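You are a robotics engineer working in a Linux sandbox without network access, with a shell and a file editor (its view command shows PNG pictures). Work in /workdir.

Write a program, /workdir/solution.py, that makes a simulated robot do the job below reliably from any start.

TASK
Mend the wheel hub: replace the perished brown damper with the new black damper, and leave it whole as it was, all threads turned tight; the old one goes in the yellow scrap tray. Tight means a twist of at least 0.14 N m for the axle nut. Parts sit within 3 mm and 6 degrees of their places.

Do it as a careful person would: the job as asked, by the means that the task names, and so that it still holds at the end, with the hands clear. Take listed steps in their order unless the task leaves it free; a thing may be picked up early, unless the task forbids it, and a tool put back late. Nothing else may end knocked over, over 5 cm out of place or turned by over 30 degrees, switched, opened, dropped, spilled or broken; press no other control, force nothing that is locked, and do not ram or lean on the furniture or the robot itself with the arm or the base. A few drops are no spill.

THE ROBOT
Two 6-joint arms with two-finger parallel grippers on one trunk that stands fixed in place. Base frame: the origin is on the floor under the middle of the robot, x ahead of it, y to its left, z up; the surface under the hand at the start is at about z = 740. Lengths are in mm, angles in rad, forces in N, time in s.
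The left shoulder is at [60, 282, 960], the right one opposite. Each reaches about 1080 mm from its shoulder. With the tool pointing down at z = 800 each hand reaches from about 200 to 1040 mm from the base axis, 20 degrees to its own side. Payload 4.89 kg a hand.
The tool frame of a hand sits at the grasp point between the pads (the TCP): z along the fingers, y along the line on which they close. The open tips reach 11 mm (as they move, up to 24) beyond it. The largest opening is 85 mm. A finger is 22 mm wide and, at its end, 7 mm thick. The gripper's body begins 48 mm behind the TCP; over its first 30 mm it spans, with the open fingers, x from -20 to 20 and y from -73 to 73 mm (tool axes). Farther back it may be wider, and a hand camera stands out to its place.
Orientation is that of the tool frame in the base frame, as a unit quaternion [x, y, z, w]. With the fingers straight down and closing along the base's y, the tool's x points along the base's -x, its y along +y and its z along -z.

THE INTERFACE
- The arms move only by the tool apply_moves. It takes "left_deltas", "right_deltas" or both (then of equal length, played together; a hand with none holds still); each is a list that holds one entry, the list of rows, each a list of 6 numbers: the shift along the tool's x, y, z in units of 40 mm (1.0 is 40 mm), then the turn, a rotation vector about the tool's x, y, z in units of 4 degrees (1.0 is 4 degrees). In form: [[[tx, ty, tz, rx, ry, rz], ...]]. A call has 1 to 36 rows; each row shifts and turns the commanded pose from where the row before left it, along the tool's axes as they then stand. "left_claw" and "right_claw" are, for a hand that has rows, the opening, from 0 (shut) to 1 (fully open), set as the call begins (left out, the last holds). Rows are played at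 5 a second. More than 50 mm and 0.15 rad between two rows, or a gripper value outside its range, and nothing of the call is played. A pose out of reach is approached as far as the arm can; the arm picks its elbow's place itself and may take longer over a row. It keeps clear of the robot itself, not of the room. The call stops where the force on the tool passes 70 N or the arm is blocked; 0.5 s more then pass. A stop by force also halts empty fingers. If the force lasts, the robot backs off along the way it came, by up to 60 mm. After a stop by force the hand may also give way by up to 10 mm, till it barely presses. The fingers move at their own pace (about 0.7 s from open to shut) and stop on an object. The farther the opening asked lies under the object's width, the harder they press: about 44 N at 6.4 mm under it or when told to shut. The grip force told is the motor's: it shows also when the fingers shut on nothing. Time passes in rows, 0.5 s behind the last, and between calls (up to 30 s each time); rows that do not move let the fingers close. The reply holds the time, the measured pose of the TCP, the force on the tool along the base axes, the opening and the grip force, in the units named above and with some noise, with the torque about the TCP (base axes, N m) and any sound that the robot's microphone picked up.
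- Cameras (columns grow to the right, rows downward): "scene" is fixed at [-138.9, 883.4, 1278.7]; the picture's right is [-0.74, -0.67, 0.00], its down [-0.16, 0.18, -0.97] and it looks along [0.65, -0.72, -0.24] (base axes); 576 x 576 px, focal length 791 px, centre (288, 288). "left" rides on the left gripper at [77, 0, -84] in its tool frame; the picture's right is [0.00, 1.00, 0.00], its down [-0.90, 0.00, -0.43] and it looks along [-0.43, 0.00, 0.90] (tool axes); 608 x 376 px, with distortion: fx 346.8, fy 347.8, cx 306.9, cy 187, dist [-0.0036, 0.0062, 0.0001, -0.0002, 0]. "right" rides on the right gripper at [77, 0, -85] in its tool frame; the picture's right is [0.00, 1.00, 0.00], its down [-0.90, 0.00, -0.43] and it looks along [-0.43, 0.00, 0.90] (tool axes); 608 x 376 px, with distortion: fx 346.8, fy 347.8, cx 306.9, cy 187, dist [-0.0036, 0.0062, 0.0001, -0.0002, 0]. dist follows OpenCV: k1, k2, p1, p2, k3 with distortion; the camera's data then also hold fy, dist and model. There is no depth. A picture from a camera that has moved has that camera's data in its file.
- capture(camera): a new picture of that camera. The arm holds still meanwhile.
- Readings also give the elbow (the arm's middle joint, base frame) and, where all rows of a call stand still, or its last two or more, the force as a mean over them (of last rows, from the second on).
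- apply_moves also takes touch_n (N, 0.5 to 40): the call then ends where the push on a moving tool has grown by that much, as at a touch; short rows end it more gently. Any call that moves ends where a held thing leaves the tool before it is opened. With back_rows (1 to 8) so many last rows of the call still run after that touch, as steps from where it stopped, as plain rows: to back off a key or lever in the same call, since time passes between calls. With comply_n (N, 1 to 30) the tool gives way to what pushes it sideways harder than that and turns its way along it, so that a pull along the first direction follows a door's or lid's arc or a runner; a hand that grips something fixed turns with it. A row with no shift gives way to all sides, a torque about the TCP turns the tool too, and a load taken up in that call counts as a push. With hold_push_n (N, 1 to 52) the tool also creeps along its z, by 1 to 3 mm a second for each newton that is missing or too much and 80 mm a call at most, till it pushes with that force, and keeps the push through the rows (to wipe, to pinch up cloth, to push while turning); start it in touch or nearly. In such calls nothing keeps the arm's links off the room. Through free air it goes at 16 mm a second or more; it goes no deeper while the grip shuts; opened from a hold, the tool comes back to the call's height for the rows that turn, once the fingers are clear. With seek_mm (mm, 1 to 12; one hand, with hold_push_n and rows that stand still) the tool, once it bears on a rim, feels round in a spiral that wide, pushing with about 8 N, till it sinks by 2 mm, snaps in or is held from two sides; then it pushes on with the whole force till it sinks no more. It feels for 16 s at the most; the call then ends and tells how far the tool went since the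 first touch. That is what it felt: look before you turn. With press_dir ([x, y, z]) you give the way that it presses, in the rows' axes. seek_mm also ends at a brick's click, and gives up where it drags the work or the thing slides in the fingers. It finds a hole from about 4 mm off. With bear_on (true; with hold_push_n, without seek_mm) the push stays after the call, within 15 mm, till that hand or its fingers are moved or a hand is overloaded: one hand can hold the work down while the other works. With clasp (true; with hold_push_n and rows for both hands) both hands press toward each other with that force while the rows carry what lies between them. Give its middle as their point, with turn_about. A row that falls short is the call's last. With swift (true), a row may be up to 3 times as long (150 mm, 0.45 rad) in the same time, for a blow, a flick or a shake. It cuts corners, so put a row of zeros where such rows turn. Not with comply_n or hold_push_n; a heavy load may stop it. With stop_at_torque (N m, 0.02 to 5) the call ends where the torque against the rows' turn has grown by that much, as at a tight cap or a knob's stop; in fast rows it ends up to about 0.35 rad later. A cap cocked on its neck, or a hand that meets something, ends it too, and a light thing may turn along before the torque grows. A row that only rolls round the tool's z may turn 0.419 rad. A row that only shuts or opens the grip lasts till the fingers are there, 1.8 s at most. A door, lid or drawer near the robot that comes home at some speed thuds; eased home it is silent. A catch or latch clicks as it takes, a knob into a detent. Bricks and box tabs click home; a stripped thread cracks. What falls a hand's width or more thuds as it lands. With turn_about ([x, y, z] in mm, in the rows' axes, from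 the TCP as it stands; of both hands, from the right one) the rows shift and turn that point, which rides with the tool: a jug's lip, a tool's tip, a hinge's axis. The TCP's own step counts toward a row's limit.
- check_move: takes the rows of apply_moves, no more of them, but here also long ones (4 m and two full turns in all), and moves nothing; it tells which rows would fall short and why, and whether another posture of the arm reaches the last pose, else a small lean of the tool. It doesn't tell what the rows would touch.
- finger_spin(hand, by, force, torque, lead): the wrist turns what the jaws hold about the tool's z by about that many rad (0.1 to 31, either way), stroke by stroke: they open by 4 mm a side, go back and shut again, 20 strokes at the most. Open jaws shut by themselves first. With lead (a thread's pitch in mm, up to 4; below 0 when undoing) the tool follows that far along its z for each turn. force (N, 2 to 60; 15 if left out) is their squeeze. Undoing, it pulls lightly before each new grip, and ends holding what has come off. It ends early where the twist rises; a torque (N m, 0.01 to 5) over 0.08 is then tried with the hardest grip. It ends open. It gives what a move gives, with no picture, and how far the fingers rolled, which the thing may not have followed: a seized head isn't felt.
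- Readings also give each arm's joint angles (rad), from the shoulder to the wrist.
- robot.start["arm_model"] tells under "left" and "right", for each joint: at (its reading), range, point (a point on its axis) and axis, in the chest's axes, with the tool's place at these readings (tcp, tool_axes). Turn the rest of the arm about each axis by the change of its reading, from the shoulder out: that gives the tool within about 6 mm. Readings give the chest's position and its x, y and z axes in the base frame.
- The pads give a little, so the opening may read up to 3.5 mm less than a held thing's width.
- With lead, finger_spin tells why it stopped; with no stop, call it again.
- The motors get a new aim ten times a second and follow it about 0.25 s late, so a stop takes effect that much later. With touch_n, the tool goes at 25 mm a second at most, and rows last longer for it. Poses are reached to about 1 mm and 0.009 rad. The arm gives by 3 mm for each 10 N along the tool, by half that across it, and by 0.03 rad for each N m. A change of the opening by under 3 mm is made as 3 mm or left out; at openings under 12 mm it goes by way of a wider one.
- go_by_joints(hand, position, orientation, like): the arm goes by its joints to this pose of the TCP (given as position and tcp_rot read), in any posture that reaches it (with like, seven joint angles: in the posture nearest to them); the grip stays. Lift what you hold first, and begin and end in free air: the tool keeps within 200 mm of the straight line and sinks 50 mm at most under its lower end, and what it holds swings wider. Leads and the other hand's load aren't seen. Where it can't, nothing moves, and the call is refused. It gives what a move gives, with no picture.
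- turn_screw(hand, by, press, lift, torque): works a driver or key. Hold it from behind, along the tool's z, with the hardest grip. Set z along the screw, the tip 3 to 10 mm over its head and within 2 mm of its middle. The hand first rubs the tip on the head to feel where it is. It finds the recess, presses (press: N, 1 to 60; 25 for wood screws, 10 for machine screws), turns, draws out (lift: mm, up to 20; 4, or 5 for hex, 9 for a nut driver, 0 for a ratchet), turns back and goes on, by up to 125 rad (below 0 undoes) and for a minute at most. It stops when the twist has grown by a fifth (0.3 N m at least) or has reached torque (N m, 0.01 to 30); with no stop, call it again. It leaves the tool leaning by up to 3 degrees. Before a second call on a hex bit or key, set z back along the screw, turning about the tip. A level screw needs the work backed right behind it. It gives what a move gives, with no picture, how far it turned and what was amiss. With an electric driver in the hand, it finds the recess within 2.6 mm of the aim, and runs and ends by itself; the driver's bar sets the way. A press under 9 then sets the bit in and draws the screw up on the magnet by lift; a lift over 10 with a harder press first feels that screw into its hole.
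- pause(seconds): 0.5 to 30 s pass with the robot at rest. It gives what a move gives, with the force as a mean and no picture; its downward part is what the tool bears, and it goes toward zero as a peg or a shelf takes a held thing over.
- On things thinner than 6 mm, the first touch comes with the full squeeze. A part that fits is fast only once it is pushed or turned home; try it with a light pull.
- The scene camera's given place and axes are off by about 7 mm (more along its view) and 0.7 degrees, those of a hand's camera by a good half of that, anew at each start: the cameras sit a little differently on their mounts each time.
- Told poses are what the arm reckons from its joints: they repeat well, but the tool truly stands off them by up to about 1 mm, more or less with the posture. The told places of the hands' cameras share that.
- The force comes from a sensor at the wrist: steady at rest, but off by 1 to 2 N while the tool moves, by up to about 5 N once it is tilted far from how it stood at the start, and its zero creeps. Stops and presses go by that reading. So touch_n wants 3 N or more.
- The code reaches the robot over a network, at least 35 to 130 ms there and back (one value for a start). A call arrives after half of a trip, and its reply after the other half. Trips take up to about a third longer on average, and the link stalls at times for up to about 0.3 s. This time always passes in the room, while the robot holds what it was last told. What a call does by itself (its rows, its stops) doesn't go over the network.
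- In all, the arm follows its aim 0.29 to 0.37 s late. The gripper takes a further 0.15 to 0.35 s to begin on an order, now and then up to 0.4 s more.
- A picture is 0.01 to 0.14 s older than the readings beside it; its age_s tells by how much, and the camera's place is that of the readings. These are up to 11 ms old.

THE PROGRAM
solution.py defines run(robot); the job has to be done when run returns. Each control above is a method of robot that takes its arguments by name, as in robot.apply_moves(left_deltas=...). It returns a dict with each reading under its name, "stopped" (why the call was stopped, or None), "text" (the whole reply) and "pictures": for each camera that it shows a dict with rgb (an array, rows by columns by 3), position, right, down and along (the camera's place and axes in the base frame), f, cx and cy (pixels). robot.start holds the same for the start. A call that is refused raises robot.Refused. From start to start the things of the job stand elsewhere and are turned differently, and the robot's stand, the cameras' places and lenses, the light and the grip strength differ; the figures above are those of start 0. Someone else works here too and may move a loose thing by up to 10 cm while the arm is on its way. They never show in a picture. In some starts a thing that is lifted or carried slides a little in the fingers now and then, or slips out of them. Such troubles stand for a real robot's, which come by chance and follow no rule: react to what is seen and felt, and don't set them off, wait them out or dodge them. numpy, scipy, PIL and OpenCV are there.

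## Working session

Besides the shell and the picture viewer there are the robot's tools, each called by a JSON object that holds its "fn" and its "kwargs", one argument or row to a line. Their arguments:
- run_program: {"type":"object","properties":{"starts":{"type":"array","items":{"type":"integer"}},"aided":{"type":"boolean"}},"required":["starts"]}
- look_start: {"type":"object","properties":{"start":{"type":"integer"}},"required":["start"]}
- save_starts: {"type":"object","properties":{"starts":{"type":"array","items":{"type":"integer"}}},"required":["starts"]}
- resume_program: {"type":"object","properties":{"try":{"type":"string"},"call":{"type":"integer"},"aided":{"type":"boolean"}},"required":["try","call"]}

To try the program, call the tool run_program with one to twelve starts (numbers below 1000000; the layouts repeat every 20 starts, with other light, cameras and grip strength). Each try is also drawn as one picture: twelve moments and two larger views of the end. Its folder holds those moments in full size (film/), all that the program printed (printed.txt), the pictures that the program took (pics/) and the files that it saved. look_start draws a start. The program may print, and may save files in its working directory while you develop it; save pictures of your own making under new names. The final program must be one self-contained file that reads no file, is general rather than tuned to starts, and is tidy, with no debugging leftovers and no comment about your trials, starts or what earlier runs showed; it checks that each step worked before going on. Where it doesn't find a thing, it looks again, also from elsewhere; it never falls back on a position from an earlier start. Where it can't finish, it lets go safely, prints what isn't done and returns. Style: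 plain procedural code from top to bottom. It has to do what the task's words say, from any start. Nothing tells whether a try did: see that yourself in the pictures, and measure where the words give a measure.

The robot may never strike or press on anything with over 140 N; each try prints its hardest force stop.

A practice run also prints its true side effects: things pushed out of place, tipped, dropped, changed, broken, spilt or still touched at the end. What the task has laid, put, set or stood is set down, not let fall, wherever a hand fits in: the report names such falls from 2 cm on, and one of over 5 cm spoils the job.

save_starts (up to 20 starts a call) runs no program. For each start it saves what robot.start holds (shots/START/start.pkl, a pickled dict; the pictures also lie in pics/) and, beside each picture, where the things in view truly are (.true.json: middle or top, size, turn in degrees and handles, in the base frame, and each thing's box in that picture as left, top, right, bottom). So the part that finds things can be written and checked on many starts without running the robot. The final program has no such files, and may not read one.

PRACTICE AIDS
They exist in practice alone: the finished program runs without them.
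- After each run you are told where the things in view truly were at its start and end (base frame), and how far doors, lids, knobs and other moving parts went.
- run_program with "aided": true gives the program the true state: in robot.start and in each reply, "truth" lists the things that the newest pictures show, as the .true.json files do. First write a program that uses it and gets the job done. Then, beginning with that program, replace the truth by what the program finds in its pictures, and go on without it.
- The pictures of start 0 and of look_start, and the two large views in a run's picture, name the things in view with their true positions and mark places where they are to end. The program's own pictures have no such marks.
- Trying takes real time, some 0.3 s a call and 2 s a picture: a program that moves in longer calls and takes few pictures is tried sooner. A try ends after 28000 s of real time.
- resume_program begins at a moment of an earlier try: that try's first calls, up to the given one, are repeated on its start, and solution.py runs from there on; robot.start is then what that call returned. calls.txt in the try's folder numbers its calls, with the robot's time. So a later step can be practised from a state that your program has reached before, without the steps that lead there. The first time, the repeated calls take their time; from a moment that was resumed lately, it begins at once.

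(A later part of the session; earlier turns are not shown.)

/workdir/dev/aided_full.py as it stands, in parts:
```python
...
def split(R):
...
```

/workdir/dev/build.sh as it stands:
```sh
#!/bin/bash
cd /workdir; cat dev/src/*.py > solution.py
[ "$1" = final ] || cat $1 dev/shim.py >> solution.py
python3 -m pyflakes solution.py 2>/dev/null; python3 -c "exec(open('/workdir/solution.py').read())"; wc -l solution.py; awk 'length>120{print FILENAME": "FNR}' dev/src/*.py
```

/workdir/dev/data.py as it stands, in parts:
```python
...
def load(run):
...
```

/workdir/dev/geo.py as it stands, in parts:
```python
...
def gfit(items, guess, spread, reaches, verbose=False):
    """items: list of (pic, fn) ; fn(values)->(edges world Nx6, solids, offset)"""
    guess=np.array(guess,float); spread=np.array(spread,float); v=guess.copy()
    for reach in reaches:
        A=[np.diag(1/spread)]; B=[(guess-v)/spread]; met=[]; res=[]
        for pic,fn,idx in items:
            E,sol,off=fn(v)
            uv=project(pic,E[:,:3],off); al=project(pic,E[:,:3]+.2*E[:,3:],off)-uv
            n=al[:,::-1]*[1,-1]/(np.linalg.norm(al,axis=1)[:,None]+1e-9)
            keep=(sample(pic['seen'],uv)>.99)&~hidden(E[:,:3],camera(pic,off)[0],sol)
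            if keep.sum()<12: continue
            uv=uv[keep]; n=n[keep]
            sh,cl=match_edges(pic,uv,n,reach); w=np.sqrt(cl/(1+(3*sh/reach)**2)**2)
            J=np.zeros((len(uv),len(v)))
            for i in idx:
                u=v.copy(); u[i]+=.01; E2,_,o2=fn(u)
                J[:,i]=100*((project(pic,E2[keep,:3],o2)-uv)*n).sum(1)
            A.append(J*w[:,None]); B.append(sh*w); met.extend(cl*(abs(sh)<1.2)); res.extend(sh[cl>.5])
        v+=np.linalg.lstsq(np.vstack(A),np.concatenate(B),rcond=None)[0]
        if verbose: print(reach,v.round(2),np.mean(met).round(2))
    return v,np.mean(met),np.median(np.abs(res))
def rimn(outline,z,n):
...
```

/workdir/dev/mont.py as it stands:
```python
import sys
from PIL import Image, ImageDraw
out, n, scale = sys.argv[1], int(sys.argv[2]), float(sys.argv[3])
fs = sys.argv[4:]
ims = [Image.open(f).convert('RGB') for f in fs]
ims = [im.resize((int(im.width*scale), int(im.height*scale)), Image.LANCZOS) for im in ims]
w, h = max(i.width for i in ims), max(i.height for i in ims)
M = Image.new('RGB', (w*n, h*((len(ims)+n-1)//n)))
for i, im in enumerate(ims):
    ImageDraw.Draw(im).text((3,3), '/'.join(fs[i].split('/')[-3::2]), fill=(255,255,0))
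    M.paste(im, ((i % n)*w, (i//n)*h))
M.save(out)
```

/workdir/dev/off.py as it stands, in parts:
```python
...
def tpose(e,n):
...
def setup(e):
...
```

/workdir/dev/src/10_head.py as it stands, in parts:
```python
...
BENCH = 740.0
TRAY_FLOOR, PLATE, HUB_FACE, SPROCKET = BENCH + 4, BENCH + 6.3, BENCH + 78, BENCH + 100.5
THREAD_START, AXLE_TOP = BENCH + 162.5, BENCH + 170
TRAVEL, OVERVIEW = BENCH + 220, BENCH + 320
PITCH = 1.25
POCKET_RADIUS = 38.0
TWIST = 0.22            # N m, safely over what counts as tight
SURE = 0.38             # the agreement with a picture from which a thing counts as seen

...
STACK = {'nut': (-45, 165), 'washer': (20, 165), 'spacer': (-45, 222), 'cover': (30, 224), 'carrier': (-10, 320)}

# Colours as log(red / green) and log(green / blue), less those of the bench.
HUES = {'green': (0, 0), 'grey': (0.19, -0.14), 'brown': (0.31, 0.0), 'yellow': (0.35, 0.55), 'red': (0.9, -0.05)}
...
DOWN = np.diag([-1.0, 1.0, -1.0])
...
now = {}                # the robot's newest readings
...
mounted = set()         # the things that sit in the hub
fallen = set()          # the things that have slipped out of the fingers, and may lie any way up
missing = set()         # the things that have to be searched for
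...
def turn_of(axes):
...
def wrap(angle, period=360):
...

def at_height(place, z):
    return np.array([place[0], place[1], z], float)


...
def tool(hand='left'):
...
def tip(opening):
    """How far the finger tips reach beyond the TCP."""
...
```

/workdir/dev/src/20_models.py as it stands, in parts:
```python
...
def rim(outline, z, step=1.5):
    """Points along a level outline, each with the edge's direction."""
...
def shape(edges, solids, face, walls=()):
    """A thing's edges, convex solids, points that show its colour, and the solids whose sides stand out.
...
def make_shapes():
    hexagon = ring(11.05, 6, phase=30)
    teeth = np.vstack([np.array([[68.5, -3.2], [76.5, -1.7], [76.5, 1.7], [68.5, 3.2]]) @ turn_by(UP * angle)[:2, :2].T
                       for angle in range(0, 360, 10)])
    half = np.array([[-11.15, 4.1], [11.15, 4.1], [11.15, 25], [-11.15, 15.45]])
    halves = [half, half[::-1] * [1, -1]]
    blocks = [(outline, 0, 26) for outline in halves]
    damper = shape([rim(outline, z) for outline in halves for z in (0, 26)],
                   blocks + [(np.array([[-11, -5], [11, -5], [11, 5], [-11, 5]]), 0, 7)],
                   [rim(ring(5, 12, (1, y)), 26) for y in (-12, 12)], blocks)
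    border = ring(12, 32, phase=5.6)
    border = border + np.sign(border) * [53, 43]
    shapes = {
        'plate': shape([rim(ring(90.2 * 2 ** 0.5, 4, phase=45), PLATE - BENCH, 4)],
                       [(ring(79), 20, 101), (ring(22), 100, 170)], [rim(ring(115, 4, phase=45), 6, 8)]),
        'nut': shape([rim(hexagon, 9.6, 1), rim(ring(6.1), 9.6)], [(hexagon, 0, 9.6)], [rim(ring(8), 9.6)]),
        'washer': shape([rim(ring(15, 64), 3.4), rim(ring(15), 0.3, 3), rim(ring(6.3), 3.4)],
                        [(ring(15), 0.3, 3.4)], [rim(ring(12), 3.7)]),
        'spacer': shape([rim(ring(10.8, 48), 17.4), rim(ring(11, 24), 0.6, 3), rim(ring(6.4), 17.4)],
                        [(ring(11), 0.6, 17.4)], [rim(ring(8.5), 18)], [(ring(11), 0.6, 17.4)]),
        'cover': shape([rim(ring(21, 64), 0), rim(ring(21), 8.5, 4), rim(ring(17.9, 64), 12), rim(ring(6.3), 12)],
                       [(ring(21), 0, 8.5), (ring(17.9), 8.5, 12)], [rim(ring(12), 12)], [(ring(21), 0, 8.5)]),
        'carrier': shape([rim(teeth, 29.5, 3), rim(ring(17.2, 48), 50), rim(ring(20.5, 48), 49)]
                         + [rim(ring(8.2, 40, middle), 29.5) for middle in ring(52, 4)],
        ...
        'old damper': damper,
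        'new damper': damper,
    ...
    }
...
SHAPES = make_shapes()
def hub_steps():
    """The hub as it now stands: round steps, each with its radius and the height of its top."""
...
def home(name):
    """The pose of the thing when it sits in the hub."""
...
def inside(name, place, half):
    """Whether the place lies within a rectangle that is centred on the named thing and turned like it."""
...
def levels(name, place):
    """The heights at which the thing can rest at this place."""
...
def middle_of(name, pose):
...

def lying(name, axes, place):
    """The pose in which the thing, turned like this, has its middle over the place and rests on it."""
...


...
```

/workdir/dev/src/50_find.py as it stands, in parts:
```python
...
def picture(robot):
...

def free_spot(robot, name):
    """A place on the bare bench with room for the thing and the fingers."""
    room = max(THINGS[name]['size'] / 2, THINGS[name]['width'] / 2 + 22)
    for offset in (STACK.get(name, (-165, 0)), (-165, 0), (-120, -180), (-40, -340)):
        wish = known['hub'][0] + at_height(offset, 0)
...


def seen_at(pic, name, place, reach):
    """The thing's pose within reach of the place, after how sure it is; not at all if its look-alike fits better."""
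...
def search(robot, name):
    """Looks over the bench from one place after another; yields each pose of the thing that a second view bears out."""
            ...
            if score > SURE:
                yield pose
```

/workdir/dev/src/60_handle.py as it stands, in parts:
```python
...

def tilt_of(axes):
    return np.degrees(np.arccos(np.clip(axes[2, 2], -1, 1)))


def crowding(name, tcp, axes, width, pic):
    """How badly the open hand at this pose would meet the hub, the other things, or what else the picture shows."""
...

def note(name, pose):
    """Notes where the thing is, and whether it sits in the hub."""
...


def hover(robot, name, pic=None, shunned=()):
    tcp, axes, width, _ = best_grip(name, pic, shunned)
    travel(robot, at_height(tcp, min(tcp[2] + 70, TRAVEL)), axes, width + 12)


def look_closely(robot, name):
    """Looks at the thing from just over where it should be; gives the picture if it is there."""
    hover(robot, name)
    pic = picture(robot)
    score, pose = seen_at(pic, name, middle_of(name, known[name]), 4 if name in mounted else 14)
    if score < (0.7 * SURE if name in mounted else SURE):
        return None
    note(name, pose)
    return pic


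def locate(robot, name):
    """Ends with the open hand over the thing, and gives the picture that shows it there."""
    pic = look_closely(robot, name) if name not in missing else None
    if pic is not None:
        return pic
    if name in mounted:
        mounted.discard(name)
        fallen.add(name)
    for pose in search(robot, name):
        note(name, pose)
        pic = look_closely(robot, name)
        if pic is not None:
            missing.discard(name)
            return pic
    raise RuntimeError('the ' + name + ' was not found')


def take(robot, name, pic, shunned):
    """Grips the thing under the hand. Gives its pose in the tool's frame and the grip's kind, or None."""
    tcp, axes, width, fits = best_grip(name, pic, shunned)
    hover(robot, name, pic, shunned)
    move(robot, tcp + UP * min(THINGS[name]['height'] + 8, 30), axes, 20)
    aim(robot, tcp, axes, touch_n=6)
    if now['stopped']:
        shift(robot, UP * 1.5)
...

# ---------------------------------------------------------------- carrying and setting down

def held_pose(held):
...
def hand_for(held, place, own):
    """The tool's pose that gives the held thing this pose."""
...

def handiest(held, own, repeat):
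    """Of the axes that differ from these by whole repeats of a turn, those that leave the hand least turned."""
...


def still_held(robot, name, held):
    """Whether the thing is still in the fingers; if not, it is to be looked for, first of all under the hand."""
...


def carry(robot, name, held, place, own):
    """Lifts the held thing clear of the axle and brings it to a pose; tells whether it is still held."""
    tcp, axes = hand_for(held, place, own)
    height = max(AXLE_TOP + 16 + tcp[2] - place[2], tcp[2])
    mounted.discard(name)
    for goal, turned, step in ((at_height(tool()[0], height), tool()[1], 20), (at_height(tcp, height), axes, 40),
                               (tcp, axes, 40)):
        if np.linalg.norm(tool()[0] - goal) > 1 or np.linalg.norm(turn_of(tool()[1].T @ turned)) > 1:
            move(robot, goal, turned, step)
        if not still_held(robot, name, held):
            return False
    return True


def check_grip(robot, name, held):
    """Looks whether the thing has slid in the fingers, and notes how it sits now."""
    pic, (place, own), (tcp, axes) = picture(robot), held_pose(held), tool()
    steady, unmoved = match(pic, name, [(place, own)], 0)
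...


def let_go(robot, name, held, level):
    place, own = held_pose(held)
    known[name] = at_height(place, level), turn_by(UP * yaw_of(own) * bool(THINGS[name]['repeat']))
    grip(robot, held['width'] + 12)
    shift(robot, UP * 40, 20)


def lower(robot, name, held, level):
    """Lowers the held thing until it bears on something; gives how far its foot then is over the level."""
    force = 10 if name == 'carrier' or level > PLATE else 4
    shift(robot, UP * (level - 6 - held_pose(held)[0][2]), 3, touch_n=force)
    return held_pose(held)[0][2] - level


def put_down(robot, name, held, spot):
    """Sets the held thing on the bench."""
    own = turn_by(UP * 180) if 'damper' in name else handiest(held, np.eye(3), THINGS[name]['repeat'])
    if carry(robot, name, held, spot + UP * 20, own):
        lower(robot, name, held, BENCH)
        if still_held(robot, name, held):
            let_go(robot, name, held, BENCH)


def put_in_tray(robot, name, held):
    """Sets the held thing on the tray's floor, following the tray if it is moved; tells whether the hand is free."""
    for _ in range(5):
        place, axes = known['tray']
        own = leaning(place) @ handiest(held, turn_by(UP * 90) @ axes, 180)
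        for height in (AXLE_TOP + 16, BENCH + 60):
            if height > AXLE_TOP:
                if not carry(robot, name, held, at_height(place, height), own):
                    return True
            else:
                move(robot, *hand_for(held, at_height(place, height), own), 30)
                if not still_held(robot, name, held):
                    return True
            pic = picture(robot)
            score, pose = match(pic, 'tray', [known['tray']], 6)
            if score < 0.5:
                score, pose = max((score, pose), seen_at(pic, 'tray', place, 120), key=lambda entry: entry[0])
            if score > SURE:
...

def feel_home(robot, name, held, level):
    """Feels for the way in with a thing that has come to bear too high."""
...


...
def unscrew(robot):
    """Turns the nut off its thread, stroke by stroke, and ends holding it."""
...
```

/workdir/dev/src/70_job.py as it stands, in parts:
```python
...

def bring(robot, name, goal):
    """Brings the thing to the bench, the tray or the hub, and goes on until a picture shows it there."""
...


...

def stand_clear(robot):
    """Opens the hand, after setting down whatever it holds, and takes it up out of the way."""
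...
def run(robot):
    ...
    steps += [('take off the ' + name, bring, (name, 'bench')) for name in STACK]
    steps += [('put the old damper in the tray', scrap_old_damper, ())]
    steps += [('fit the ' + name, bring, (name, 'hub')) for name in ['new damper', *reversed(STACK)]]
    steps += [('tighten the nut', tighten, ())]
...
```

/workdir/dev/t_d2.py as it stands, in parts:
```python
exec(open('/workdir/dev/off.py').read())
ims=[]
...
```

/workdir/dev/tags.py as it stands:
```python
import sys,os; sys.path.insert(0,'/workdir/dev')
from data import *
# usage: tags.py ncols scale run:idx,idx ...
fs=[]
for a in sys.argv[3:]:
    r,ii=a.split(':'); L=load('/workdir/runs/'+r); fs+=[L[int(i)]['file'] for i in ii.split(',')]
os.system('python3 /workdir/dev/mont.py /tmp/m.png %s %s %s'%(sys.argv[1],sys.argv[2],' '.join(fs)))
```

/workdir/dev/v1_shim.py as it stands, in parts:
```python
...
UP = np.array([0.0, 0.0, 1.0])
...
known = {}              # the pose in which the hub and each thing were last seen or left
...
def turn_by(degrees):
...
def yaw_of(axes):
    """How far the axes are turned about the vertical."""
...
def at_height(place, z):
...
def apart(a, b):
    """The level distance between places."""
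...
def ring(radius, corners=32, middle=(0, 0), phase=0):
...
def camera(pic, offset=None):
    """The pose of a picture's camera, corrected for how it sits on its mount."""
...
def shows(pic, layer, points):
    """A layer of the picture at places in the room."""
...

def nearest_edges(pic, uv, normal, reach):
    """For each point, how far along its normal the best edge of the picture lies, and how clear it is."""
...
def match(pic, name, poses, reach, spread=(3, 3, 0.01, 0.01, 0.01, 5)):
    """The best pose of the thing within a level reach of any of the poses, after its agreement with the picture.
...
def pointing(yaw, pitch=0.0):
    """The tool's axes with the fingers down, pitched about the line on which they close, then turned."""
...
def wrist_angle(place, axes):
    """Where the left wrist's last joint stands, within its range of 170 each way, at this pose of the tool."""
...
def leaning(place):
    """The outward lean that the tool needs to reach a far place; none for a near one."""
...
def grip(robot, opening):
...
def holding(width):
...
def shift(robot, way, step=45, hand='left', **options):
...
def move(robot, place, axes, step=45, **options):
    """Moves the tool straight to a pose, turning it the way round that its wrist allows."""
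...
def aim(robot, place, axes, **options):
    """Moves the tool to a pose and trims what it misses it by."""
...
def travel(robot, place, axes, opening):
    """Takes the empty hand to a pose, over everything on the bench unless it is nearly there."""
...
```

View /tmp/m.png

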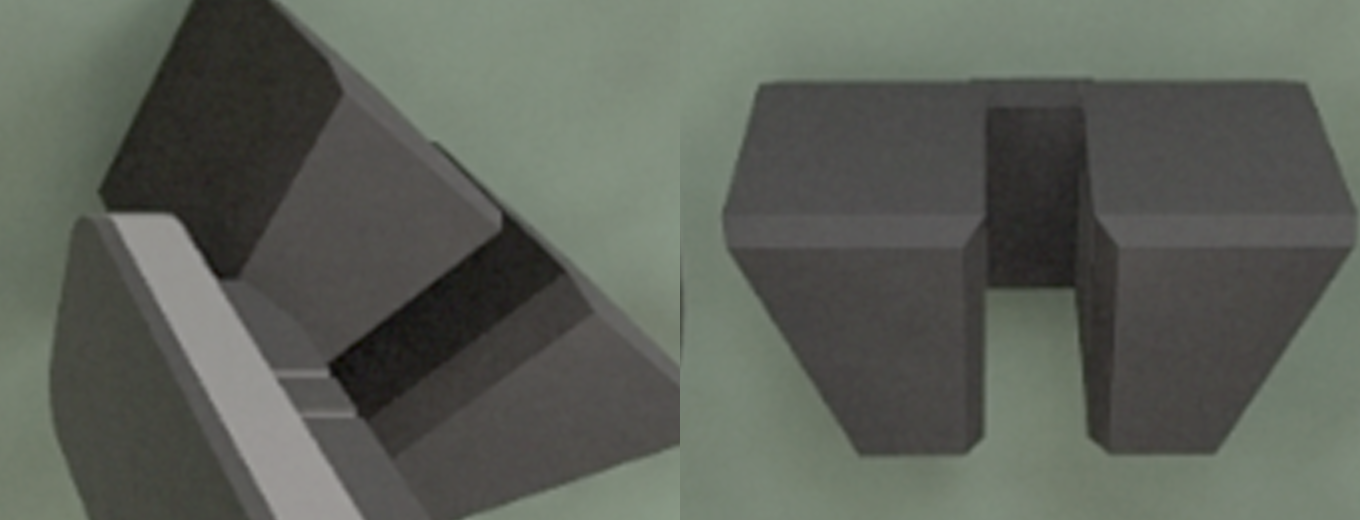

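```bash
cd /workdir && cat > dev/geo2.py <<'E'
exec(open('/workdir/dev/off.py').read())
s=open('/workdir/dev/geo.py').read().split('\n',1)[1].replace('match_edges','nearest_edges'); exec(s)
def seg(a,b,n=10):
    a,b=np.array(a,float),np.array(b,float); t=(np.arange(n)+.5)/n
    return np.c_[a+(b-a)*t[:,None],np.tile((b-a)/np.linalg.norm(b-a),(n,1))]
E
cat > dev/t_d3.py <<'E'
exec(open('/workdir/dev/geo2.py').read())
def model(g):
    h,s,a,b,zs,dx0,dx1,ds,at,bt,web,top=g; E=[];S=[]
    for k in (1,-1):
        lo=np.array([[-h,s],[h,s],[h,b],[-h,a]])*[1,k]; hi=np.array([[-h+dx0,s+ds],[h-dx1,s+ds],[h-dx1,bt],[-h+dx0,at]])*[1,k]
        if k<0: lo=lo[::-1]; hi=hi[::-1]
        E+=[rimn(lo,0,10),rimn(hi,top,10),seg([h,k*s,zs],[h,k*b,zs]),seg([h,k*s,zs],[-h,k*s,zs])]+[seg([*c,web if abs(c[1])<8 else 0],[*c,zs]) for c in lo]
        S+=[(lo,0,zs),(hi,zs,top)]
    E+=[seg([h,-s,web],[h,s,web],5),seg([-h,-s,web],[-h,s,web],5)]; S+=[(np.array([[-h,-5],[h,-5],[h,5],[-h,5]]),0,web)]
    return np.vstack(E),S
G=[11.15,4.1,15.45,25,22,0,1,1.5,15.45,24.5,4,26]; n=len(G); guess=list(G); spread=[1]*(n-1)+[.01]; items=[]
for d in sorted(glob.glob('/workdir/runs/01[23]_*')):
    for e in load(d):
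        if e['name']=='new damper' and ('look_closely' in e['tag'] or 'take' in e['tag']):
            t=tpose(e,'new damper')
            if t is None or t[0][2]>741: continue
            pic=setup(e); s,p=match(pic,'new damper',[t],3); i=len(guess); guess+=[p[0][0],p[0][1],yaw_of(p[1])]; spread+=[3,3,5]
            def fn(v,i=i,off=e['mount']):
                E,S=model(v[:n]); A=turn_by(UP*v[i+2]); P=np.array([v[i],v[i+1],740])
                return np.c_[P+E[:,:3]@A.T,E[:,3:]@A.T],[(o@A[:2,:2].T+P[:2],z0+740,z1+740) for o,z0,z1 in S],off
            items.append((pic,fn,list(range(n))+[i,i+1,i+2]))
v,m,r=gfit(items,guess,spread,(3,3,2,2,2,1.5,1.5)); print(len(items),v[:n],m,r)
E
python3 dev/t_d3.py; python3 dev/tags.py 2 1 013_start28:19,20,22,23
```

```text
34 [10.81  4.43 16.5  25.37 21.44 -0.37 -0.33  1.72 15.4  24.93  4.94 26.  ] 0.7982612 0.2471769154071808
```

View /tmp/m.png

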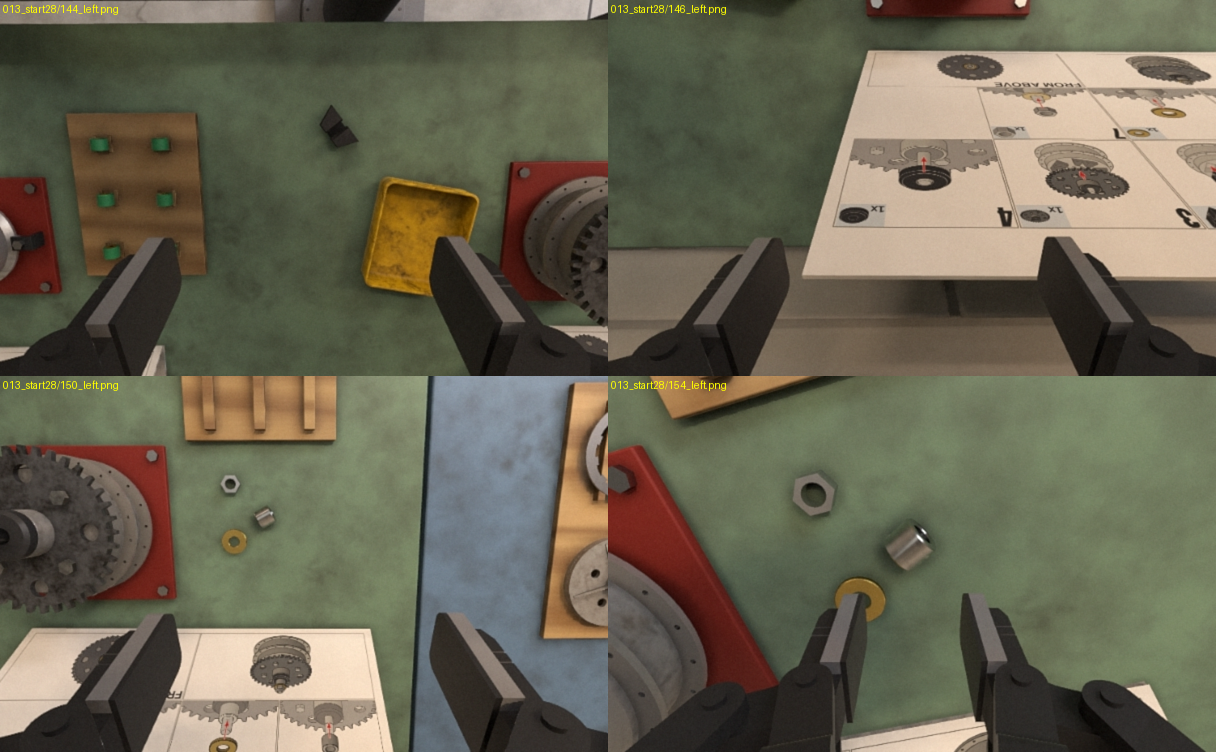

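```bash
cd /workdir && python3 - <<'E'
s=open('dev/t_d3.py').read()
a=s.index('def model'); b=s.index('for d in sorted')
s=s[:a]+'''def model(g):
    E=[];S=[]; zs,web=g[15:17]
    for k in (1,-1):
        O=[(np.array([[-x0,s],[x1,s],[x1,b],[-x0,a]])*[1,k])[::k] for x0,x1,s,a,b in np.reshape(g[:15],(3,5))]
        E+=[rimn(o,z,10) for o,z in zip(O,(0,zs,26))]+[seg([*c,0],[*d,zs]) for c,d in zip(O[0],O[1])]
        S+=[((O[0]+O[1])/2,8,zs),(O[0],0,zs),(O[1],zs-1,zs),(O[2],zs,26)]
    h=g[1]
    E+=[seg([h,-4,web],[h,4,web],5),seg([-h,-4,web],[-h,4,web],5)]; S+=[(np.array([[-h,-5],[h,-5],[h,5],[-h,5]]),0,web)]
    return np.vstack(E),S
G=[11,11,4.4,15.5,25, 12,12,4.3,16,26, 11.1,11.1,6,15.4,25, 22,4.5]; n=len(G); guess=list(G); spread=[.7]*n; items=[]
'''+s[b:]
s=s.replace("('look_closely' in e['tag'] or 'take' in e['tag'])","('look_closely' in e['tag'] or 'take' in e['tag'] or 'search' in e['tag'])").replace("i=len(guess);","i=len(guess)\n            if s<.4: continue\n           ")
open('dev/t_d3.py','w').write(s)
E
python3 dev/t_d3.py; python3 - <<'E'
import pickle
L=pickle.load(open('/workdir/runs/013_start28/log.pkl','rb'))
print([t for t in L[23]['truth'] if t['name']=='axle spacer'])
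print([t for t in L[19]['truth'] if t['name']=='black damper'])
E
```

```text
64 [11.23 10.87  4.53 16.27 25.33 12.31 12.11  4.39 16.47 25.95 11.24 11.16  6.13 15.39 24.99 23.07  4.89] 0.82044786 0.29563476145267487
[{'name': 'axle spacer', 'centre': [428.0, 408.0, 750.0], 'size': [22.0, 21.0, 18.0], 'yaw': 28.0, 'tilt': 90, 'foot_top_z': [736.0, 765.0]}]
[{'name': 'black damper', 'centre': [307.0, -97.0, 753.0], 'size': [24.0, 52.0, 26.0], 'yaw': 128.0, 'tilt': 0, 'foot_top_z': [740.0, 766.0]}]
```

```bash
cd /workdir && cat > dev/t_tr.py <<'E'
exec(open('/workdir/dev/off.py').read())
for d in sorted(glob.glob('/workdir/runs/013_*')):
    o=[]
    for e in load(d):
        if 'put_in_tray' in e['tag']:
            pic=setup(e); p,a=known['tray']; s,q=match(pic,'tray',[(p,a)],6)
            f=max(match(pic,'tray',[(p+at_height(m,0),a)],6)[0] for m in list(ring(35,4))+list(ring(70,4,phase=45)))
            o.append('%.2f(%.0f)/%.2f'%(s,apart(q[0],p),f))
    print(d[-2:],*o)
E
python3 dev/t_tr.py; grep -h "twist_borne>roll\|finger_spin\|tighten \[" runs/013_start33/log.txt runs/013_start20/log.txt | cut -c1-330
```

```text
20 0.80(4)/0.30 0.65(1)/0.22 0.43(0)/0.19
21 0.80(2)/0.31 0.66(1)/0.24 0.46(1)/0.25
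22 0.81(2)/0.33 0.65(1)/0.23 0.48(2)/0.26
23 0.78(2)/0.31 0.61(1)/0.19 0.47(1)/0.14
25 0.77(1)/0.34 0.58(4)/0.21 0.53(0)/0.27
26 0.78(2)/0.31 0.64(0)/0.24 0.44(1)/0.24
27 0.80(1)/0.32 0.63(1)/0.22 0.43(1)/0.16
28
29 0.76(1)/0.18 0.61(0)/0.11 0.46(2)/0.20
30 0.70(3)/0.28 0.58(1)/0.28 0.61(1)/0.40
32 0.80(1)/0.35 0.64(0)/0.31 0.47(4)/0.30
33 0.81(2)/0.05 0.67(1)/0.14 0.51(0)/0.20
 533.2 tighten [] p[436.4 255.2 920.9] y-32 w29.3 g0 F[0.2, -0.3, -0.1] Mz0.00 T[437.0, 255.0] z895.0 y178 t0 fingers rolled: 4.538; strokes: 4; stopped: the twist at the wrist rose to the torque asked for
 542.7 tighten>twist_borne>roll [] p[436.1 255.4 922. ] y26 w19.4 g35 F[0.4, -2.8, 1.9] Mz0.19 T[437.0, 255.0] z895.0 y177 t0 
 543.6 tighten>twist_borne>roll [] p[436.2 255.4 922. ] y25 w19.4 g36 F[0.2, -3.1, 2.3] Mz0.18 T[437.0, 255.0] z895.0 y177 t0 
 544.5 tighten>twist_borne>roll [] p[436.2 255.4 922. ] y25 w19.4 g36 F[0.9, -3.6, 2.5] Mz0.34 T[437.0, 255.0] z895.0 y176 t0 
 555.2 tighten [] p[736.8  55.  921.1] y-29 w29.7 g0 F[-0.1, 0.5, 0.0] Mz-0.01 T[737.0, 55.0] z895.0 y60 t0 fingers rolled: 4.241; strokes: 4; stopped: the twist at the wrist rose to the torque asked for
 563.1 tighten>twist_borne>roll [] p[738.2  55.9 920.7] y28 w19.2 g21 F[-0.1, 0.2, -0.3] Mz0.16 T[737.0, 55.0] z895.0 y59 t0 
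 564.0 tighten>twist_borne>roll [] p[738.2  55.9 920.7] y28 w19.2 g21 F[-0.2, 0.1, 0.4] Mz0.19 T[737.0, 55.0] z895.0 y59 t0 
 564.9 tighten>twist_borne>roll [] p[738.3  55.9 920.7] y27 w19.2 g21 F[0.7, -0.1, 0.3] Mz0.26 T[737.0, 55.0] z895.0 y59 t0 
```

```bash
cd /workdir && cp -r dev/src dev/src_v1 && python3 - <<'E'
def sub(p,*pairs):
    p='dev/src/'+p; s=open(p).read()
    for a,b in zip(pairs[::2],pairs[1::2]):
        if isinstance(a,tuple):
            i=s.index(a[0]); j=s.index(a[1],i) if a[1] else len(s); s=s[:i]+b+s[j:]
        else:
            assert s.count(a)==1,(p,a,s.count(a)); s=s.replace(a,b)
    open(p,'w').write(s)
import inspect
open('dev/sub.py','w').write('''def sub(p,*pairs):
    p='/workdir/dev/src/'+p; s=open(p).read()
    for a,b in zip(pairs[::2],pairs[1::2]):
        if isinstance(a,tuple):
            i=s.index(a[0]); j=s.index(a[1],i) if a[1] else len(s); s=s[:i]+b+s[j:]
        else:
            assert s.count(a)==1,(p,a,s.count(a)); s=s.replace(a,b)
    open(p,'w').write(s)
''')
sub('10_head.py','# Colours as log','''# How a fallen thing may lie other than upright, as turns about z, x and y, and the things that have no upper side.
DAMPER_FACES = [(0, 0, 90), (0, 0, 180), (0, 0, 270), (-22, -90, 0), (22, 90, 0)]
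TOPPLED = {'nut': [(0, 0, 90)], 'spacer': [(0, 0, 90)], 'cover': [(0, 0, 90), (0, 0, 180)],
           'old damper': DAMPER_FACES, 'new damper': DAMPER_FACES}
REVERSIBLE = ('nut', 'washer', 'spacer')
PITCH_RANGE = (-32, 62)     # how far the hand can pitch close to the bench; its camera rises as the angle grows

# Colours as log''','PITCH = 1.25','LEAD = 1.25')
sub('20_models.py',
("    half = np.array([[-11.15","    border = ring"),'''    foot, body, top = ([(np.array([[-x, slot], [x, slot], [x, long], [-x, short]]) * [1, side])[::side]
                        for side in (1, -1)]
                       for x, slot, short, long in ((11.1, 4.5, 16, 25.3), (12, 4.4, 16.3, 26), (11.2, 6.1, 15.4, 25)))
    web = np.array([[-11, -5], [11, -5], [11, 5], [-11, 5]])
    blocks = [(outline, 3, 23) for outline in body]
    damper = shape([rim(outline, 0) for outline in foot] + [rim(outline, 26) for outline in top]
                   + [rim(outline, 23, 5) for outline in body] + [rim(web, 0), rim(web, 5)],
                   blocks + [(outline, 0, 26) for outline in top] + [(web * [1, 3], 0, 3), (web, -0.3, 5)],
                   [rim(ring(5, 12, (1, y)), 20) for y in (-12, 12)], blocks)
''',
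("        'nut': shape(","        'carrier': shape("),'''        'nut': shape([rim(hexagon, 9.6, 1), rim(hexagon, 0, 2), rim(ring(6.1), 9.6)],
                     [(hexagon, 0, 9.6)], [rim(ring(8), 6)], [(hexagon, 0, 9.6)]),
        'washer': shape([rim(ring(15, 64), 3.4), rim(ring(15), 0.3, 3), rim(ring(6.3), 3.4)],
                        [(ring(15), 0.3, 3.4)], [rim(ring(12), 3.7)]),
        'spacer': shape([rim(ring(10.8, 48), 17.4), rim(ring(11, 24), 0.6, 3), rim(ring(6.4), 17.4)],
                        [(ring(11), 0.6, 17.4)], [rim(ring(8.5), 14)], [(ring(11), 0.6, 17.4)]),
        'cover': shape([rim(ring(21, 64), 0), rim(ring(21), 8.5, 4), rim(ring(17.9, 64), 12), rim(ring(6.3), 12),
                        rim(ring(6.3), 0)],
                       [(ring(21), 0, 8.5), (ring(17.9), 8.5, 12)], [rim(ring(12), 8)], [(ring(21), 0, 8.5)]),
''',
("def lying(",None),'''def lowest(name, pose):
    """The height of the thing's lowest point."""
    return pose[0][2] + min((SHAPES[name]['edges'][:, :3] @ pose[1][2]).min(), 0)


def lying(name, axes, place):
    """The pose in which the thing, turned like this, has its middle over the place and rests on it."""
    z = place[2] - lowest(name, (np.zeros(3), axes))
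    return at_height(place - axes[:, 2] * THINGS[name]['height'] / 2, z), axes


def resting_poses(name, place):
    """Every way in which the thing may lie at this place."""
    ways = [turn_by(UP * yaw) for yaw in range(0, max(THINGS[name]['repeat'], 1), 2 if name == 'carrier' else 10)]
    if name in fallen and apart(place, known['hub'][0]) > 8:
        ways += [turn_by(UP * yaw) @ Rotation.from_euler('zxy', way, degrees=True).as_matrix()
                 for way in TOPPLED.get(name, []) for yaw in range(0, 360, 10)]
    return [lying(name, axes, at_height(place, z)) for z in levels(name, place) for axes in ways]


''',
'def at_height(','''def tilt_of(axes):
    return np.degrees(np.arccos(np.clip(axes[2, 2], -1, 1)))


def at_height(''')
sub('60_handle.py',
('def tilt_of','def note('),'''def crowding(name, tcp, axes, width, pic=None):
    """How badly the open hand at this pose would meet the hub, the other things, or what else the picture shows."""
    end, half, hub = tip(width), width / 2 + 6, known['hub'][0]
    tips = np.array([[x, side * (half + y), end] for x in (-12, 0, 12) for y in (0, 8, 15) for side in (-1, 1)])
    body = [[x, y, end - 42] for x in (-21, 0, 21) for y in (-74, -60, -45, 45, 60, 74)]
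    body += [[x, y, -46] for x in (-21, 0, 21) for y in range(-40, 41, 10)]
    body += [[x, y, -72] for x in (60, 80, 100) for y in (-20, 0, 20)]
    body += [[x, y, z] for radius, z in ((38, -85), (42, -130), (60, -200)) for x, y in ring(radius, 8)]
    points = tcp + np.vstack([tips, body]) @ axes.T
    blocks = [(hub, radius, top) for radius, top in hub_steps()]
    blocks += [(known[other][0], THINGS[other]['size'] / 2, known[other][0][2] + THINGS[other]['height'])
               for other in THINGS if other in known and other != name and other not in mounted]
    met = sum(((apart(points, middle) < radius + 3) & (points[:, 2] < top)).any() for middle, radius, top in blocks)
    met += ((points - hub) @ [1, 0, -1] > LEAFLET)[len(tips):].any()
    if pic is None or lowest(name, known[name]) > BENCH + 2:
        return 3 * met
    under = (tcp + tips @ axes.T) * [1, 1, 0] + UP * BENCH
    return 3 * met + 3 * max((shows(pic, 'seen', under) - shows(pic, 'green', under)).mean() - 0.15, 0)


def righting(name, up):
    """The pitch that brings a thing with this up in the tool's axes nearest to upright, and the tilt that is left."""
    period = 180 if name in REVERSIBLE else 360
    pitch = wrap(np.degrees(np.arctan2(up[0], -up[2])) - 30, period) + 30
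    return np.clip(pitch, *PITCH_RANGE), abs(pitch - np.clip(pitch, *PITCH_RANGE))


def grip_point(name, ahead, width, axes):
    """Where the TCP goes to grip the thing with the tool turned like this, its finger tips just off the ground."""
    thing, (place, own) = THINGS[name], known[name]
    tips = place + own @ [ahead, 0, thing['bite'] + 4 if tilt_of(own) < 45 else thing['height'] / 2] + 4 * axes[:, 2]
    slope = axes[2, 0] + 1e-6
    lack = max(lowest(name, known[name]) + 0.6 + 11 * abs(slope) + (width / 2 + 13) * abs(axes[2, 1]) - tips[2], 0)
    slide = np.clip(lack / slope, -8, 8) * (abs(slope) > 0.2)
    return tips + slide * axes[:, 0] + UP * (lack - slide * slope) - tip(width) * axes[:, 2]


def best_grip(name, pic=None, shunned=()):
    """The tool's pose and the width for taking the thing as it lies, and whether it can be fitted in that grip."""
    thing, (place, own) = THINGS[name], known[name]
    if 'damper' in name:
        options = [(180, 8, 50, 0), (0, 8, 50, 0.5), (90, 0, 23, 2), (-90, 0, 23, 2)]
    elif name == 'nut':
        options = [(turn, 0, 19, 0) if turn % 60 else (turn, 0, 22, 1) for turn in range(0, 360, 30)]
    else:
        options = [(turn, 0, thing['width'], 0) for turn in range(0, 360, 15)]
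    grips = []
    for turn, ahead, width, awkward in options:
        across = own @ pointing(turn)[:, 1]
        level = np.cross(UP, across) + 1e-6
        level /= np.linalg.norm(level)
        for pitch in (0, PITCH_RANGE[0], 20, 40):
            axes = leaning(place) @ np.c_[level, across, np.cross(level, across)] @ turn_by([0, pitch, 0])
            tcp = grip_point(name, ahead, width, axes)
            fits = width == thing['width'] and tilt_of(axes @ DOWN) < 3 and tilt_of(own) < 3
            if name == 'new damper':
                fits = fits and abs(wrist_angle(home(name)[0], home(name)[1] @ pointing(turn))) < 160
            cost = awkward + 1.5 * (not fits) + abs(yaw_of(axes @ DOWN)) / 200 + abs(pitch) / 60
            cost += 20 * across[2] ** 2 + (name != 'old damper') * righting(name, own[:, 2] @ axes)[1] / 25
            cost += 20 * (abs(wrist_angle(tcp, axes)) > 164 - abs(pitch) / 2) + crowding(name, tcp, axes, width, pic)
            cost += 3 * sum(np.trace(axes.T @ other) > 2.7 for other in shunned) + 20 * (name in mounted and not fits)
            grips.append((cost, tcp, axes, width, fits))
    return min(grips, key=lambda entry: entry[0])[1:]


''',
('def hover(','# ---------------------------------------------------------------- carrying'),'''def hover(robot, name, pic=None, shunned=()):
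    tcp, axes, width, _ = best_grip(name, pic, shunned)
    travel(robot, tcp - axes[:, 2] * min(70, TRAVEL - tcp[2]), axes, width + 12)


def perched(pic, name, pose):
    """The thing's pose near this one if it rests on something unknown, after how sure that is."""
    middle = middle_of(name, pose)
    ray = camera(pic)[0] - middle
    tilts = [turn_by([x, y, 0]) @ pose[1] for x, y in [(0, 0), *ring(12, 6), *ring(26, 10)]]
    poses = [(middle + ray * lift / ray[2] - axes[:, 2] * THINGS[name]['height'] / 2, axes)
             for lift in range(0, 20, 4) for axes in tilts]
    return match(pic, name, poses, 7, (3, 3, 2, 6, 6, 6))


def look_closely(robot, name):
    """Looks at the thing from just over where it should be; gives the picture if it is there."""
    hover(robot, name)
    pic = picture(robot)
    score, pose = seen_at(pic, name, middle_of(name, known[name]), 4 if name in mounted else 14)
    if name in fallen and score > 0.4 * SURE and apart(pose[0], known['hub'][0]) > 8:
        other, elsewhere = perched(pic, name, pose)
        score, pose = max((score, pose), (other - 0.12, elsewhere), key=lambda entry: entry[0])
    if score < (0.7 * SURE if name in mounted else SURE):
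        return None
    note(name, pose)
    return pic


def locate(robot, name):
    """Ends with the open hand over the thing, and gives the picture that shows it there."""
    pic = look_closely(robot, name) if name not in missing else None
    if pic is not None:
        return pic
    mounted.discard(name)
    for _ in range(2):
        for pose in search(robot, name):
            note(name, pose)
            pic = look_closely(robot, name)
            if pic is not None:
                missing.discard(name)
                return pic
        fallen.add(name)
    raise RuntimeError('the ' + name + ' was not found')


def take(robot, name, pic, shunned):
    """Grips the thing under the hand. Gives its pose in the tool's frame and the grip's kind, or None."""
    tcp, axes, width, fits = best_grip(name, pic, shunned)
    hover(robot, name, pic, shunned)
    move(robot, tcp - 30 * axes[:, 2], axes, 20)
    aim(robot, tcp, axes, touch_n=6)
    if now['stopped']:
        shift(robot, UP * 1.5)
    if tool()[0][2] - tcp[2] > 0.6 * (THINGS[name]['height'] - THINGS[name]['bite']) + 1:
        shunned.append(axes)
        return None
    score, (place, own) = match(picture(robot), name, [known[name]], 2)
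    if name in mounted:
        place, own = known[name]
    elif score < 0.7 * SURE or apart(place, known[name][0]) > (3 if fits else 5):
        return None
    grip(robot, 0)
    if not holding(width):
        grip(robot, width + 12)
        shunned.append(axes)
        return None
    if fits:
        fallen.discard(name)
    tcp, axes = tool()
    off_middle = (middle_of(name, (place, own)) - tcp) @ axes[:, 1]
    return dict(place=(place - tcp) @ axes - [0, off_middle, 0], axes=axes.T @ own, width=width, fits=fits)


''',
('def handiest(','def still_held'),'',
('def carry(','def check_grip'),'''def carry(robot, name, held, place, own):
    """Lifts the held thing clear of the axle and brings it to rest over a place; tells whether it is still held."""
    tcp, axes = hand_for(held, *lying(name, own, place))
    height = max(AXLE_TOP + 16 + tcp[2] - place[2], tcp[2])
    start, before = tool()
    back = start - 40 * before[:, 2] * (tilt_of(before @ DOWN) > 10)
    mounted.discard(name)
    for goal, turned, step in ((back, before, 20), (at_height(back, height), before, 20),
                               (at_height(tcp, height), axes, 30), (tcp, axes, 40)):
        if np.linalg.norm(tool()[0] - goal) > 1 or np.linalg.norm(turn_of(tool()[1].T @ turned)) > 1:
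            move(robot, goal, turned, step)
        if not still_held(robot, name, held):
            return False
    return True


''',
('def let_go(','def feel_home'),'''def let_go(robot, name, held, level):
    pose = held_pose(held)
    yaw = yaw_of(pose[1]) if THINGS[name]['repeat'] else 0
    known[name] = at_height(middle_of(name, pose), level), turn_by(UP * yaw)
    grip(robot, held['width'] + 12)
    shift(robot, UP * 40, 20)


def lower(robot, name, held, level):
    """Lowers the held thing until it bears on something; gives how far it then is over the level."""
    force = 10 if name == 'carrier' or level > PLATE else 4
    shift(robot, UP * (level - 6 - lowest(name, held_pose(held))), 3, touch_n=force)
    return lowest(name, held_pose(held)) - level


def put_down(robot, name, held, spot):
    """Sets the held thing on the bench, as nearly upright as the hand can pitch."""
    pitch = righting(name, held['axes'][:, 2])[0]
    ways = [pointing(yaw, pitch) @ held['axes'] for yaw in ((90, -90) if abs(pitch) > 10 else (0, 60, -60))]
    own = min(ways, key=lambda way: crowding(name, *hand_for(held, *lying(name, way, spot)), held['width']))
    if carry(robot, name, held, spot + UP * (20 if held['fits'] else 45), own):
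        lower(robot, name, held, BENCH)
        if still_held(robot, name, held):
            let_go(robot, name, held, BENCH)


def tray_is_there(robot):
    return match(picture(robot), 'tray', [known['tray']], 8)[0] > 0.85 * SURE


def put_in_tray(robot, name, held):
    """Sets the held thing on the tray's floor, following the tray if it is moved; tells whether the hand is free."""
    for _ in range(4):
        place, axes = known['tray']
        own = leaning(place) @ pointing(wrap(yaw_of(axes) + 90, 180)) @ held['axes']
        if not carry(robot, name, held, at_height(place, BENCH + 60), own):
            return True
        low = tray_is_there(robot) and lower(robot, name, held, TRAY_FLOOR) < 15
        if not still_held(robot, name, held):
            return True
        if low and tray_is_there(robot):
            let_go(robot, name, held, TRAY_FLOOR)
            return True
        find_tray(robot)
    return False


def put_in_hub(robot, name, held):
    """Slides the held thing onto the axle or into its pocket; tells whether the hand is free."""
    (seat, axes), repeat = home(name), THINGS[name]['repeat']
    mouth = AXLE_TOP if name in STACK else HUB_FACE
    level = THREAD_START if name == 'nut' else seat[2]
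    for _ in range(3):
        yaw = yaw_of(held_pose(held)[1])
        if repeat > 60:
            hand_yaw = yaw_of(axes @ held['axes'].T @ DOWN)
            yaw = yaw_of(axes) + wrap(hand_yaw, repeat) - hand_yaw
        own = turn_by(UP * yaw)
        if not carry(robot, name, held, at_height(seat, mouth + (16 if name in STACK else 24)), own):
            return True
        check_grip(robot, name, held)
        aim(robot, *hand_for(held, at_height(seat, mouth + 5), own), touch_n=6)
        if lower(robot, name, held, level) > 4 and holding(held['width']):
            feel_home(robot, name, held, level)
        if not still_held(robot, name, held):
            return True
        if held_pose(held)[0][2] < level + 4:
            let_go(robot, name, held, level)
            note(name, (at_height(seat, level), known[name][1]))
            return True
    return False


''')
s=open('dev/src/60_handle.py').read()
import re
s=re.sub(r'\bPITCH\b','LEAD',s); open('dev/src/60_handle.py','w').write(s)
sub('10_head.py','POCKET_RADIUS = 38.0\n','POCKET_RADIUS = 38.0\nLEAFLET = 100.0         # how far behind the axle the leaflet begins to slope up\n')
sub('50_find.py',
'''def free_spot(robot, name):
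    """A place on the bare bench with room for the thing and the fingers."""''','''def free_spot(robot, name, first=(-165, 30)):
    """A place on the bare bench with room for the thing and the fingers, by choice at this offset from the hub."""''',
"(STACK.get(name, (-165, 0)), (-165, 0), (-120, -180), (-40, -340))","(first, (-165, 0), (-120, -180), (-40, -340))",
'''        rests = (on_bench or apart(place, hub) < 130 or inside('tray', place, (62, 52))) \\
            and place[2] > levels(name, place)[0] - 8
''','''        near = name in fallen and apart(place, hub) < 320 and place[0] < hub[0] + LEAFLET
        rests = (on_bench or near or inside('tray', place, (62, 52))) and place[2] > levels(name, place)[0] - 8
''',
'''                yield pose
''','''                yield pose


def find_tray(robot):
    pose = next(search(robot, 'tray'), None)
    if pose is None:
        raise RuntimeError('the scrap tray was not found')
    known['tray'] = pose
''')
sub('70_job.py',('def bring(','def stand_clear'),'''def has_arrived(name, goal):
    place = middle_of(name, known[name])
    if goal == 'bench':
        return apart(place, known['hub'][0]) > 100 + THINGS[name]['size'] / 2 and tilt_of(known[name][1]) < 3
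    return inside('tray', place, (58, 48)) if goal == 'tray' else name in mounted


def bring(robot, name, goal):
    """Brings the thing to the bench, the tray or the hub, and goes on until a picture shows it there.

    A thing that lies toppled or badly for the hand is first stood on a free place."""
    shunned, spots = [], {'bench': free_spot(robot, name, STACK[name])} if goal == 'bench' else {}
    for _ in range(16):
        pic = locate(robot, name)
        if has_arrived(name, goal):
            return
        stop = goal if goal == 'tray' or best_grip(name, pic, shunned)[3] else 'aside'
        if stop == 'aside' and stop not in spots:
            spots[stop] = free_spot(robot, name)
            continue
        held = take(robot, name, pic, shunned)
        if held is None:
            shift(robot, -40 * tool()[1][:, 2], 20)
            continue
        if name == 'nut' and name in mounted:
            unscrew(robot)
        if stop in spots:
            put_down(robot, name, held, spots[stop])
        elif not (put_in_tray if goal == 'tray' else put_in_hub)(robot, name, held):
            put_down(robot, name, held, free_spot(robot, name))
        shunned.clear()
    raise RuntimeError('the ' + name + ' does not get to the ' + goal)


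''',
"    steps += [('put the old damper in the tray', scrap_old_damper, ())]\n","""    steps += [('find the old damper', find_pocket, ()), ('find the tray', find_tray, ())]
    steps += [('put the old damper in the tray', bring, ('old damper', 'tray'))]
""")
E
dev/build.sh; sed -n 1,5p runs/013_start28/calls.txt; grep -n "" runs/013_start28/calls.txt | sed -n '136,143p' | cut -c1-120; grep -c "" runs/013_start20/calls.txt; ls runs/013_start28/pics | sed -n 18,26p
```

```text
1116 solution.py
1 3.2 s apply_moves
2 5.5 s apply_moves
3 5.6 s capture
4 7.5 s apply_moves
5 7.6 s capture
136:136 225.5 s apply_moves
137:137 225.6 s capture
138:138 227.4 s apply_moves
139:139 227.5 s capture
140:140 230.5 s apply_moves
141:141 230.6 s capture
142:142 233.5 s apply_moves
143:143 233.5 s capture
365
016_left.png
020_left.json
020_left.png
022_left.json
022_left.png
027_left.json
027_left.png
102_left.json
102_left.pngTraceback (most recent call last):
  File "<stdin>", line 27, in <module>
  File "<stdin>", line 7, in sub
AssertionError: ('dev/src/20_models.py', 'def at_height(', 0)
```

```bash
cd /workdir && ls -t /tmp/bash_jobs.*/ | head -3; d=$(ls -td /tmp/bash_jobs.*/* | sed -n 2p); ls -la $d; grep -rl "DAMPER_FACES" /tmp 2>/dev/null | head; grep -n "^def \|^# ---" dev/src/10_head.py dev/src/20_models.py | cut -c1-70; tail -c 60 dev/src_v1/20_models.py | od -c | tail -3
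```

```text
f43d08fd7fac
total 80
drwxr-xr-x  7 agent agent  4096 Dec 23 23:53 .
drwxr-xr-x 22 root  root   4096 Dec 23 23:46 ..
drwxr-xr-x  4 agent agent  4096 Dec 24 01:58 dev
drwxr-xr-x  2 agent agent  4096 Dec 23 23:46 pics
drwxr-xr-x 34 agent agent  4096 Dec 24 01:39 runs
drwxr-xr-x 22 agent agent  4096 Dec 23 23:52 shots
-rw-r--r--  1 agent agent 53191 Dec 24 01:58 solution.py
drwxr-xr-x  3 agent agent  4096 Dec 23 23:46 start0
dev/src/10_head.py:57:# ----------------------------------------------
dev/src/10_head.py:59:def turn_by(degrees):
dev/src/10_head.py:63:def turn_of(axes):
dev/src/10_head.py:67:def wrap(angle, period=360):
dev/src/10_head.py:71:def yaw_of(axes):
dev/src/10_head.py:76:def at_height(place, z):
dev/src/10_head.py:80:def apart(a, b):
dev/src/10_head.py:85:def grid(middle, reach, step):
dev/src/10_head.py:91:def tool(hand='left'):
dev/src/10_head.py:95:def tip(opening):
dev/src/20_models.py:1:# ---------------------------------------------
dev/src/20_models.py:3:def ring(radius, corners=32, middle=(0, 0), pha
dev/src/20_models.py:8:def rim(outline, z, step=1.5):
dev/src/20_models.py:18:def shape(edges, solids, face, walls=()):
dev/src/20_models.py:25:def make_shapes():
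dev/src/20_models.py:66:def hub_steps():
dev/src/20_models.py:72:def home(name):
dev/src/20_models.py:78:def inside(name, place, half):
dev/src/20_models.py:83:def levels(name, place):
dev/src/20_models.py:98:def middle_of(name, pose):
dev/src/20_models.py:102:def lying(name, axes, place):
dev/src/20_models.py:108:def resting_poses(name, place):
0000040       p   l   a   c   e   )       f   o   r       a   x   e   s
0000060       i   n       w   a   y   s   ]  \n  \n  \n
0000074
```

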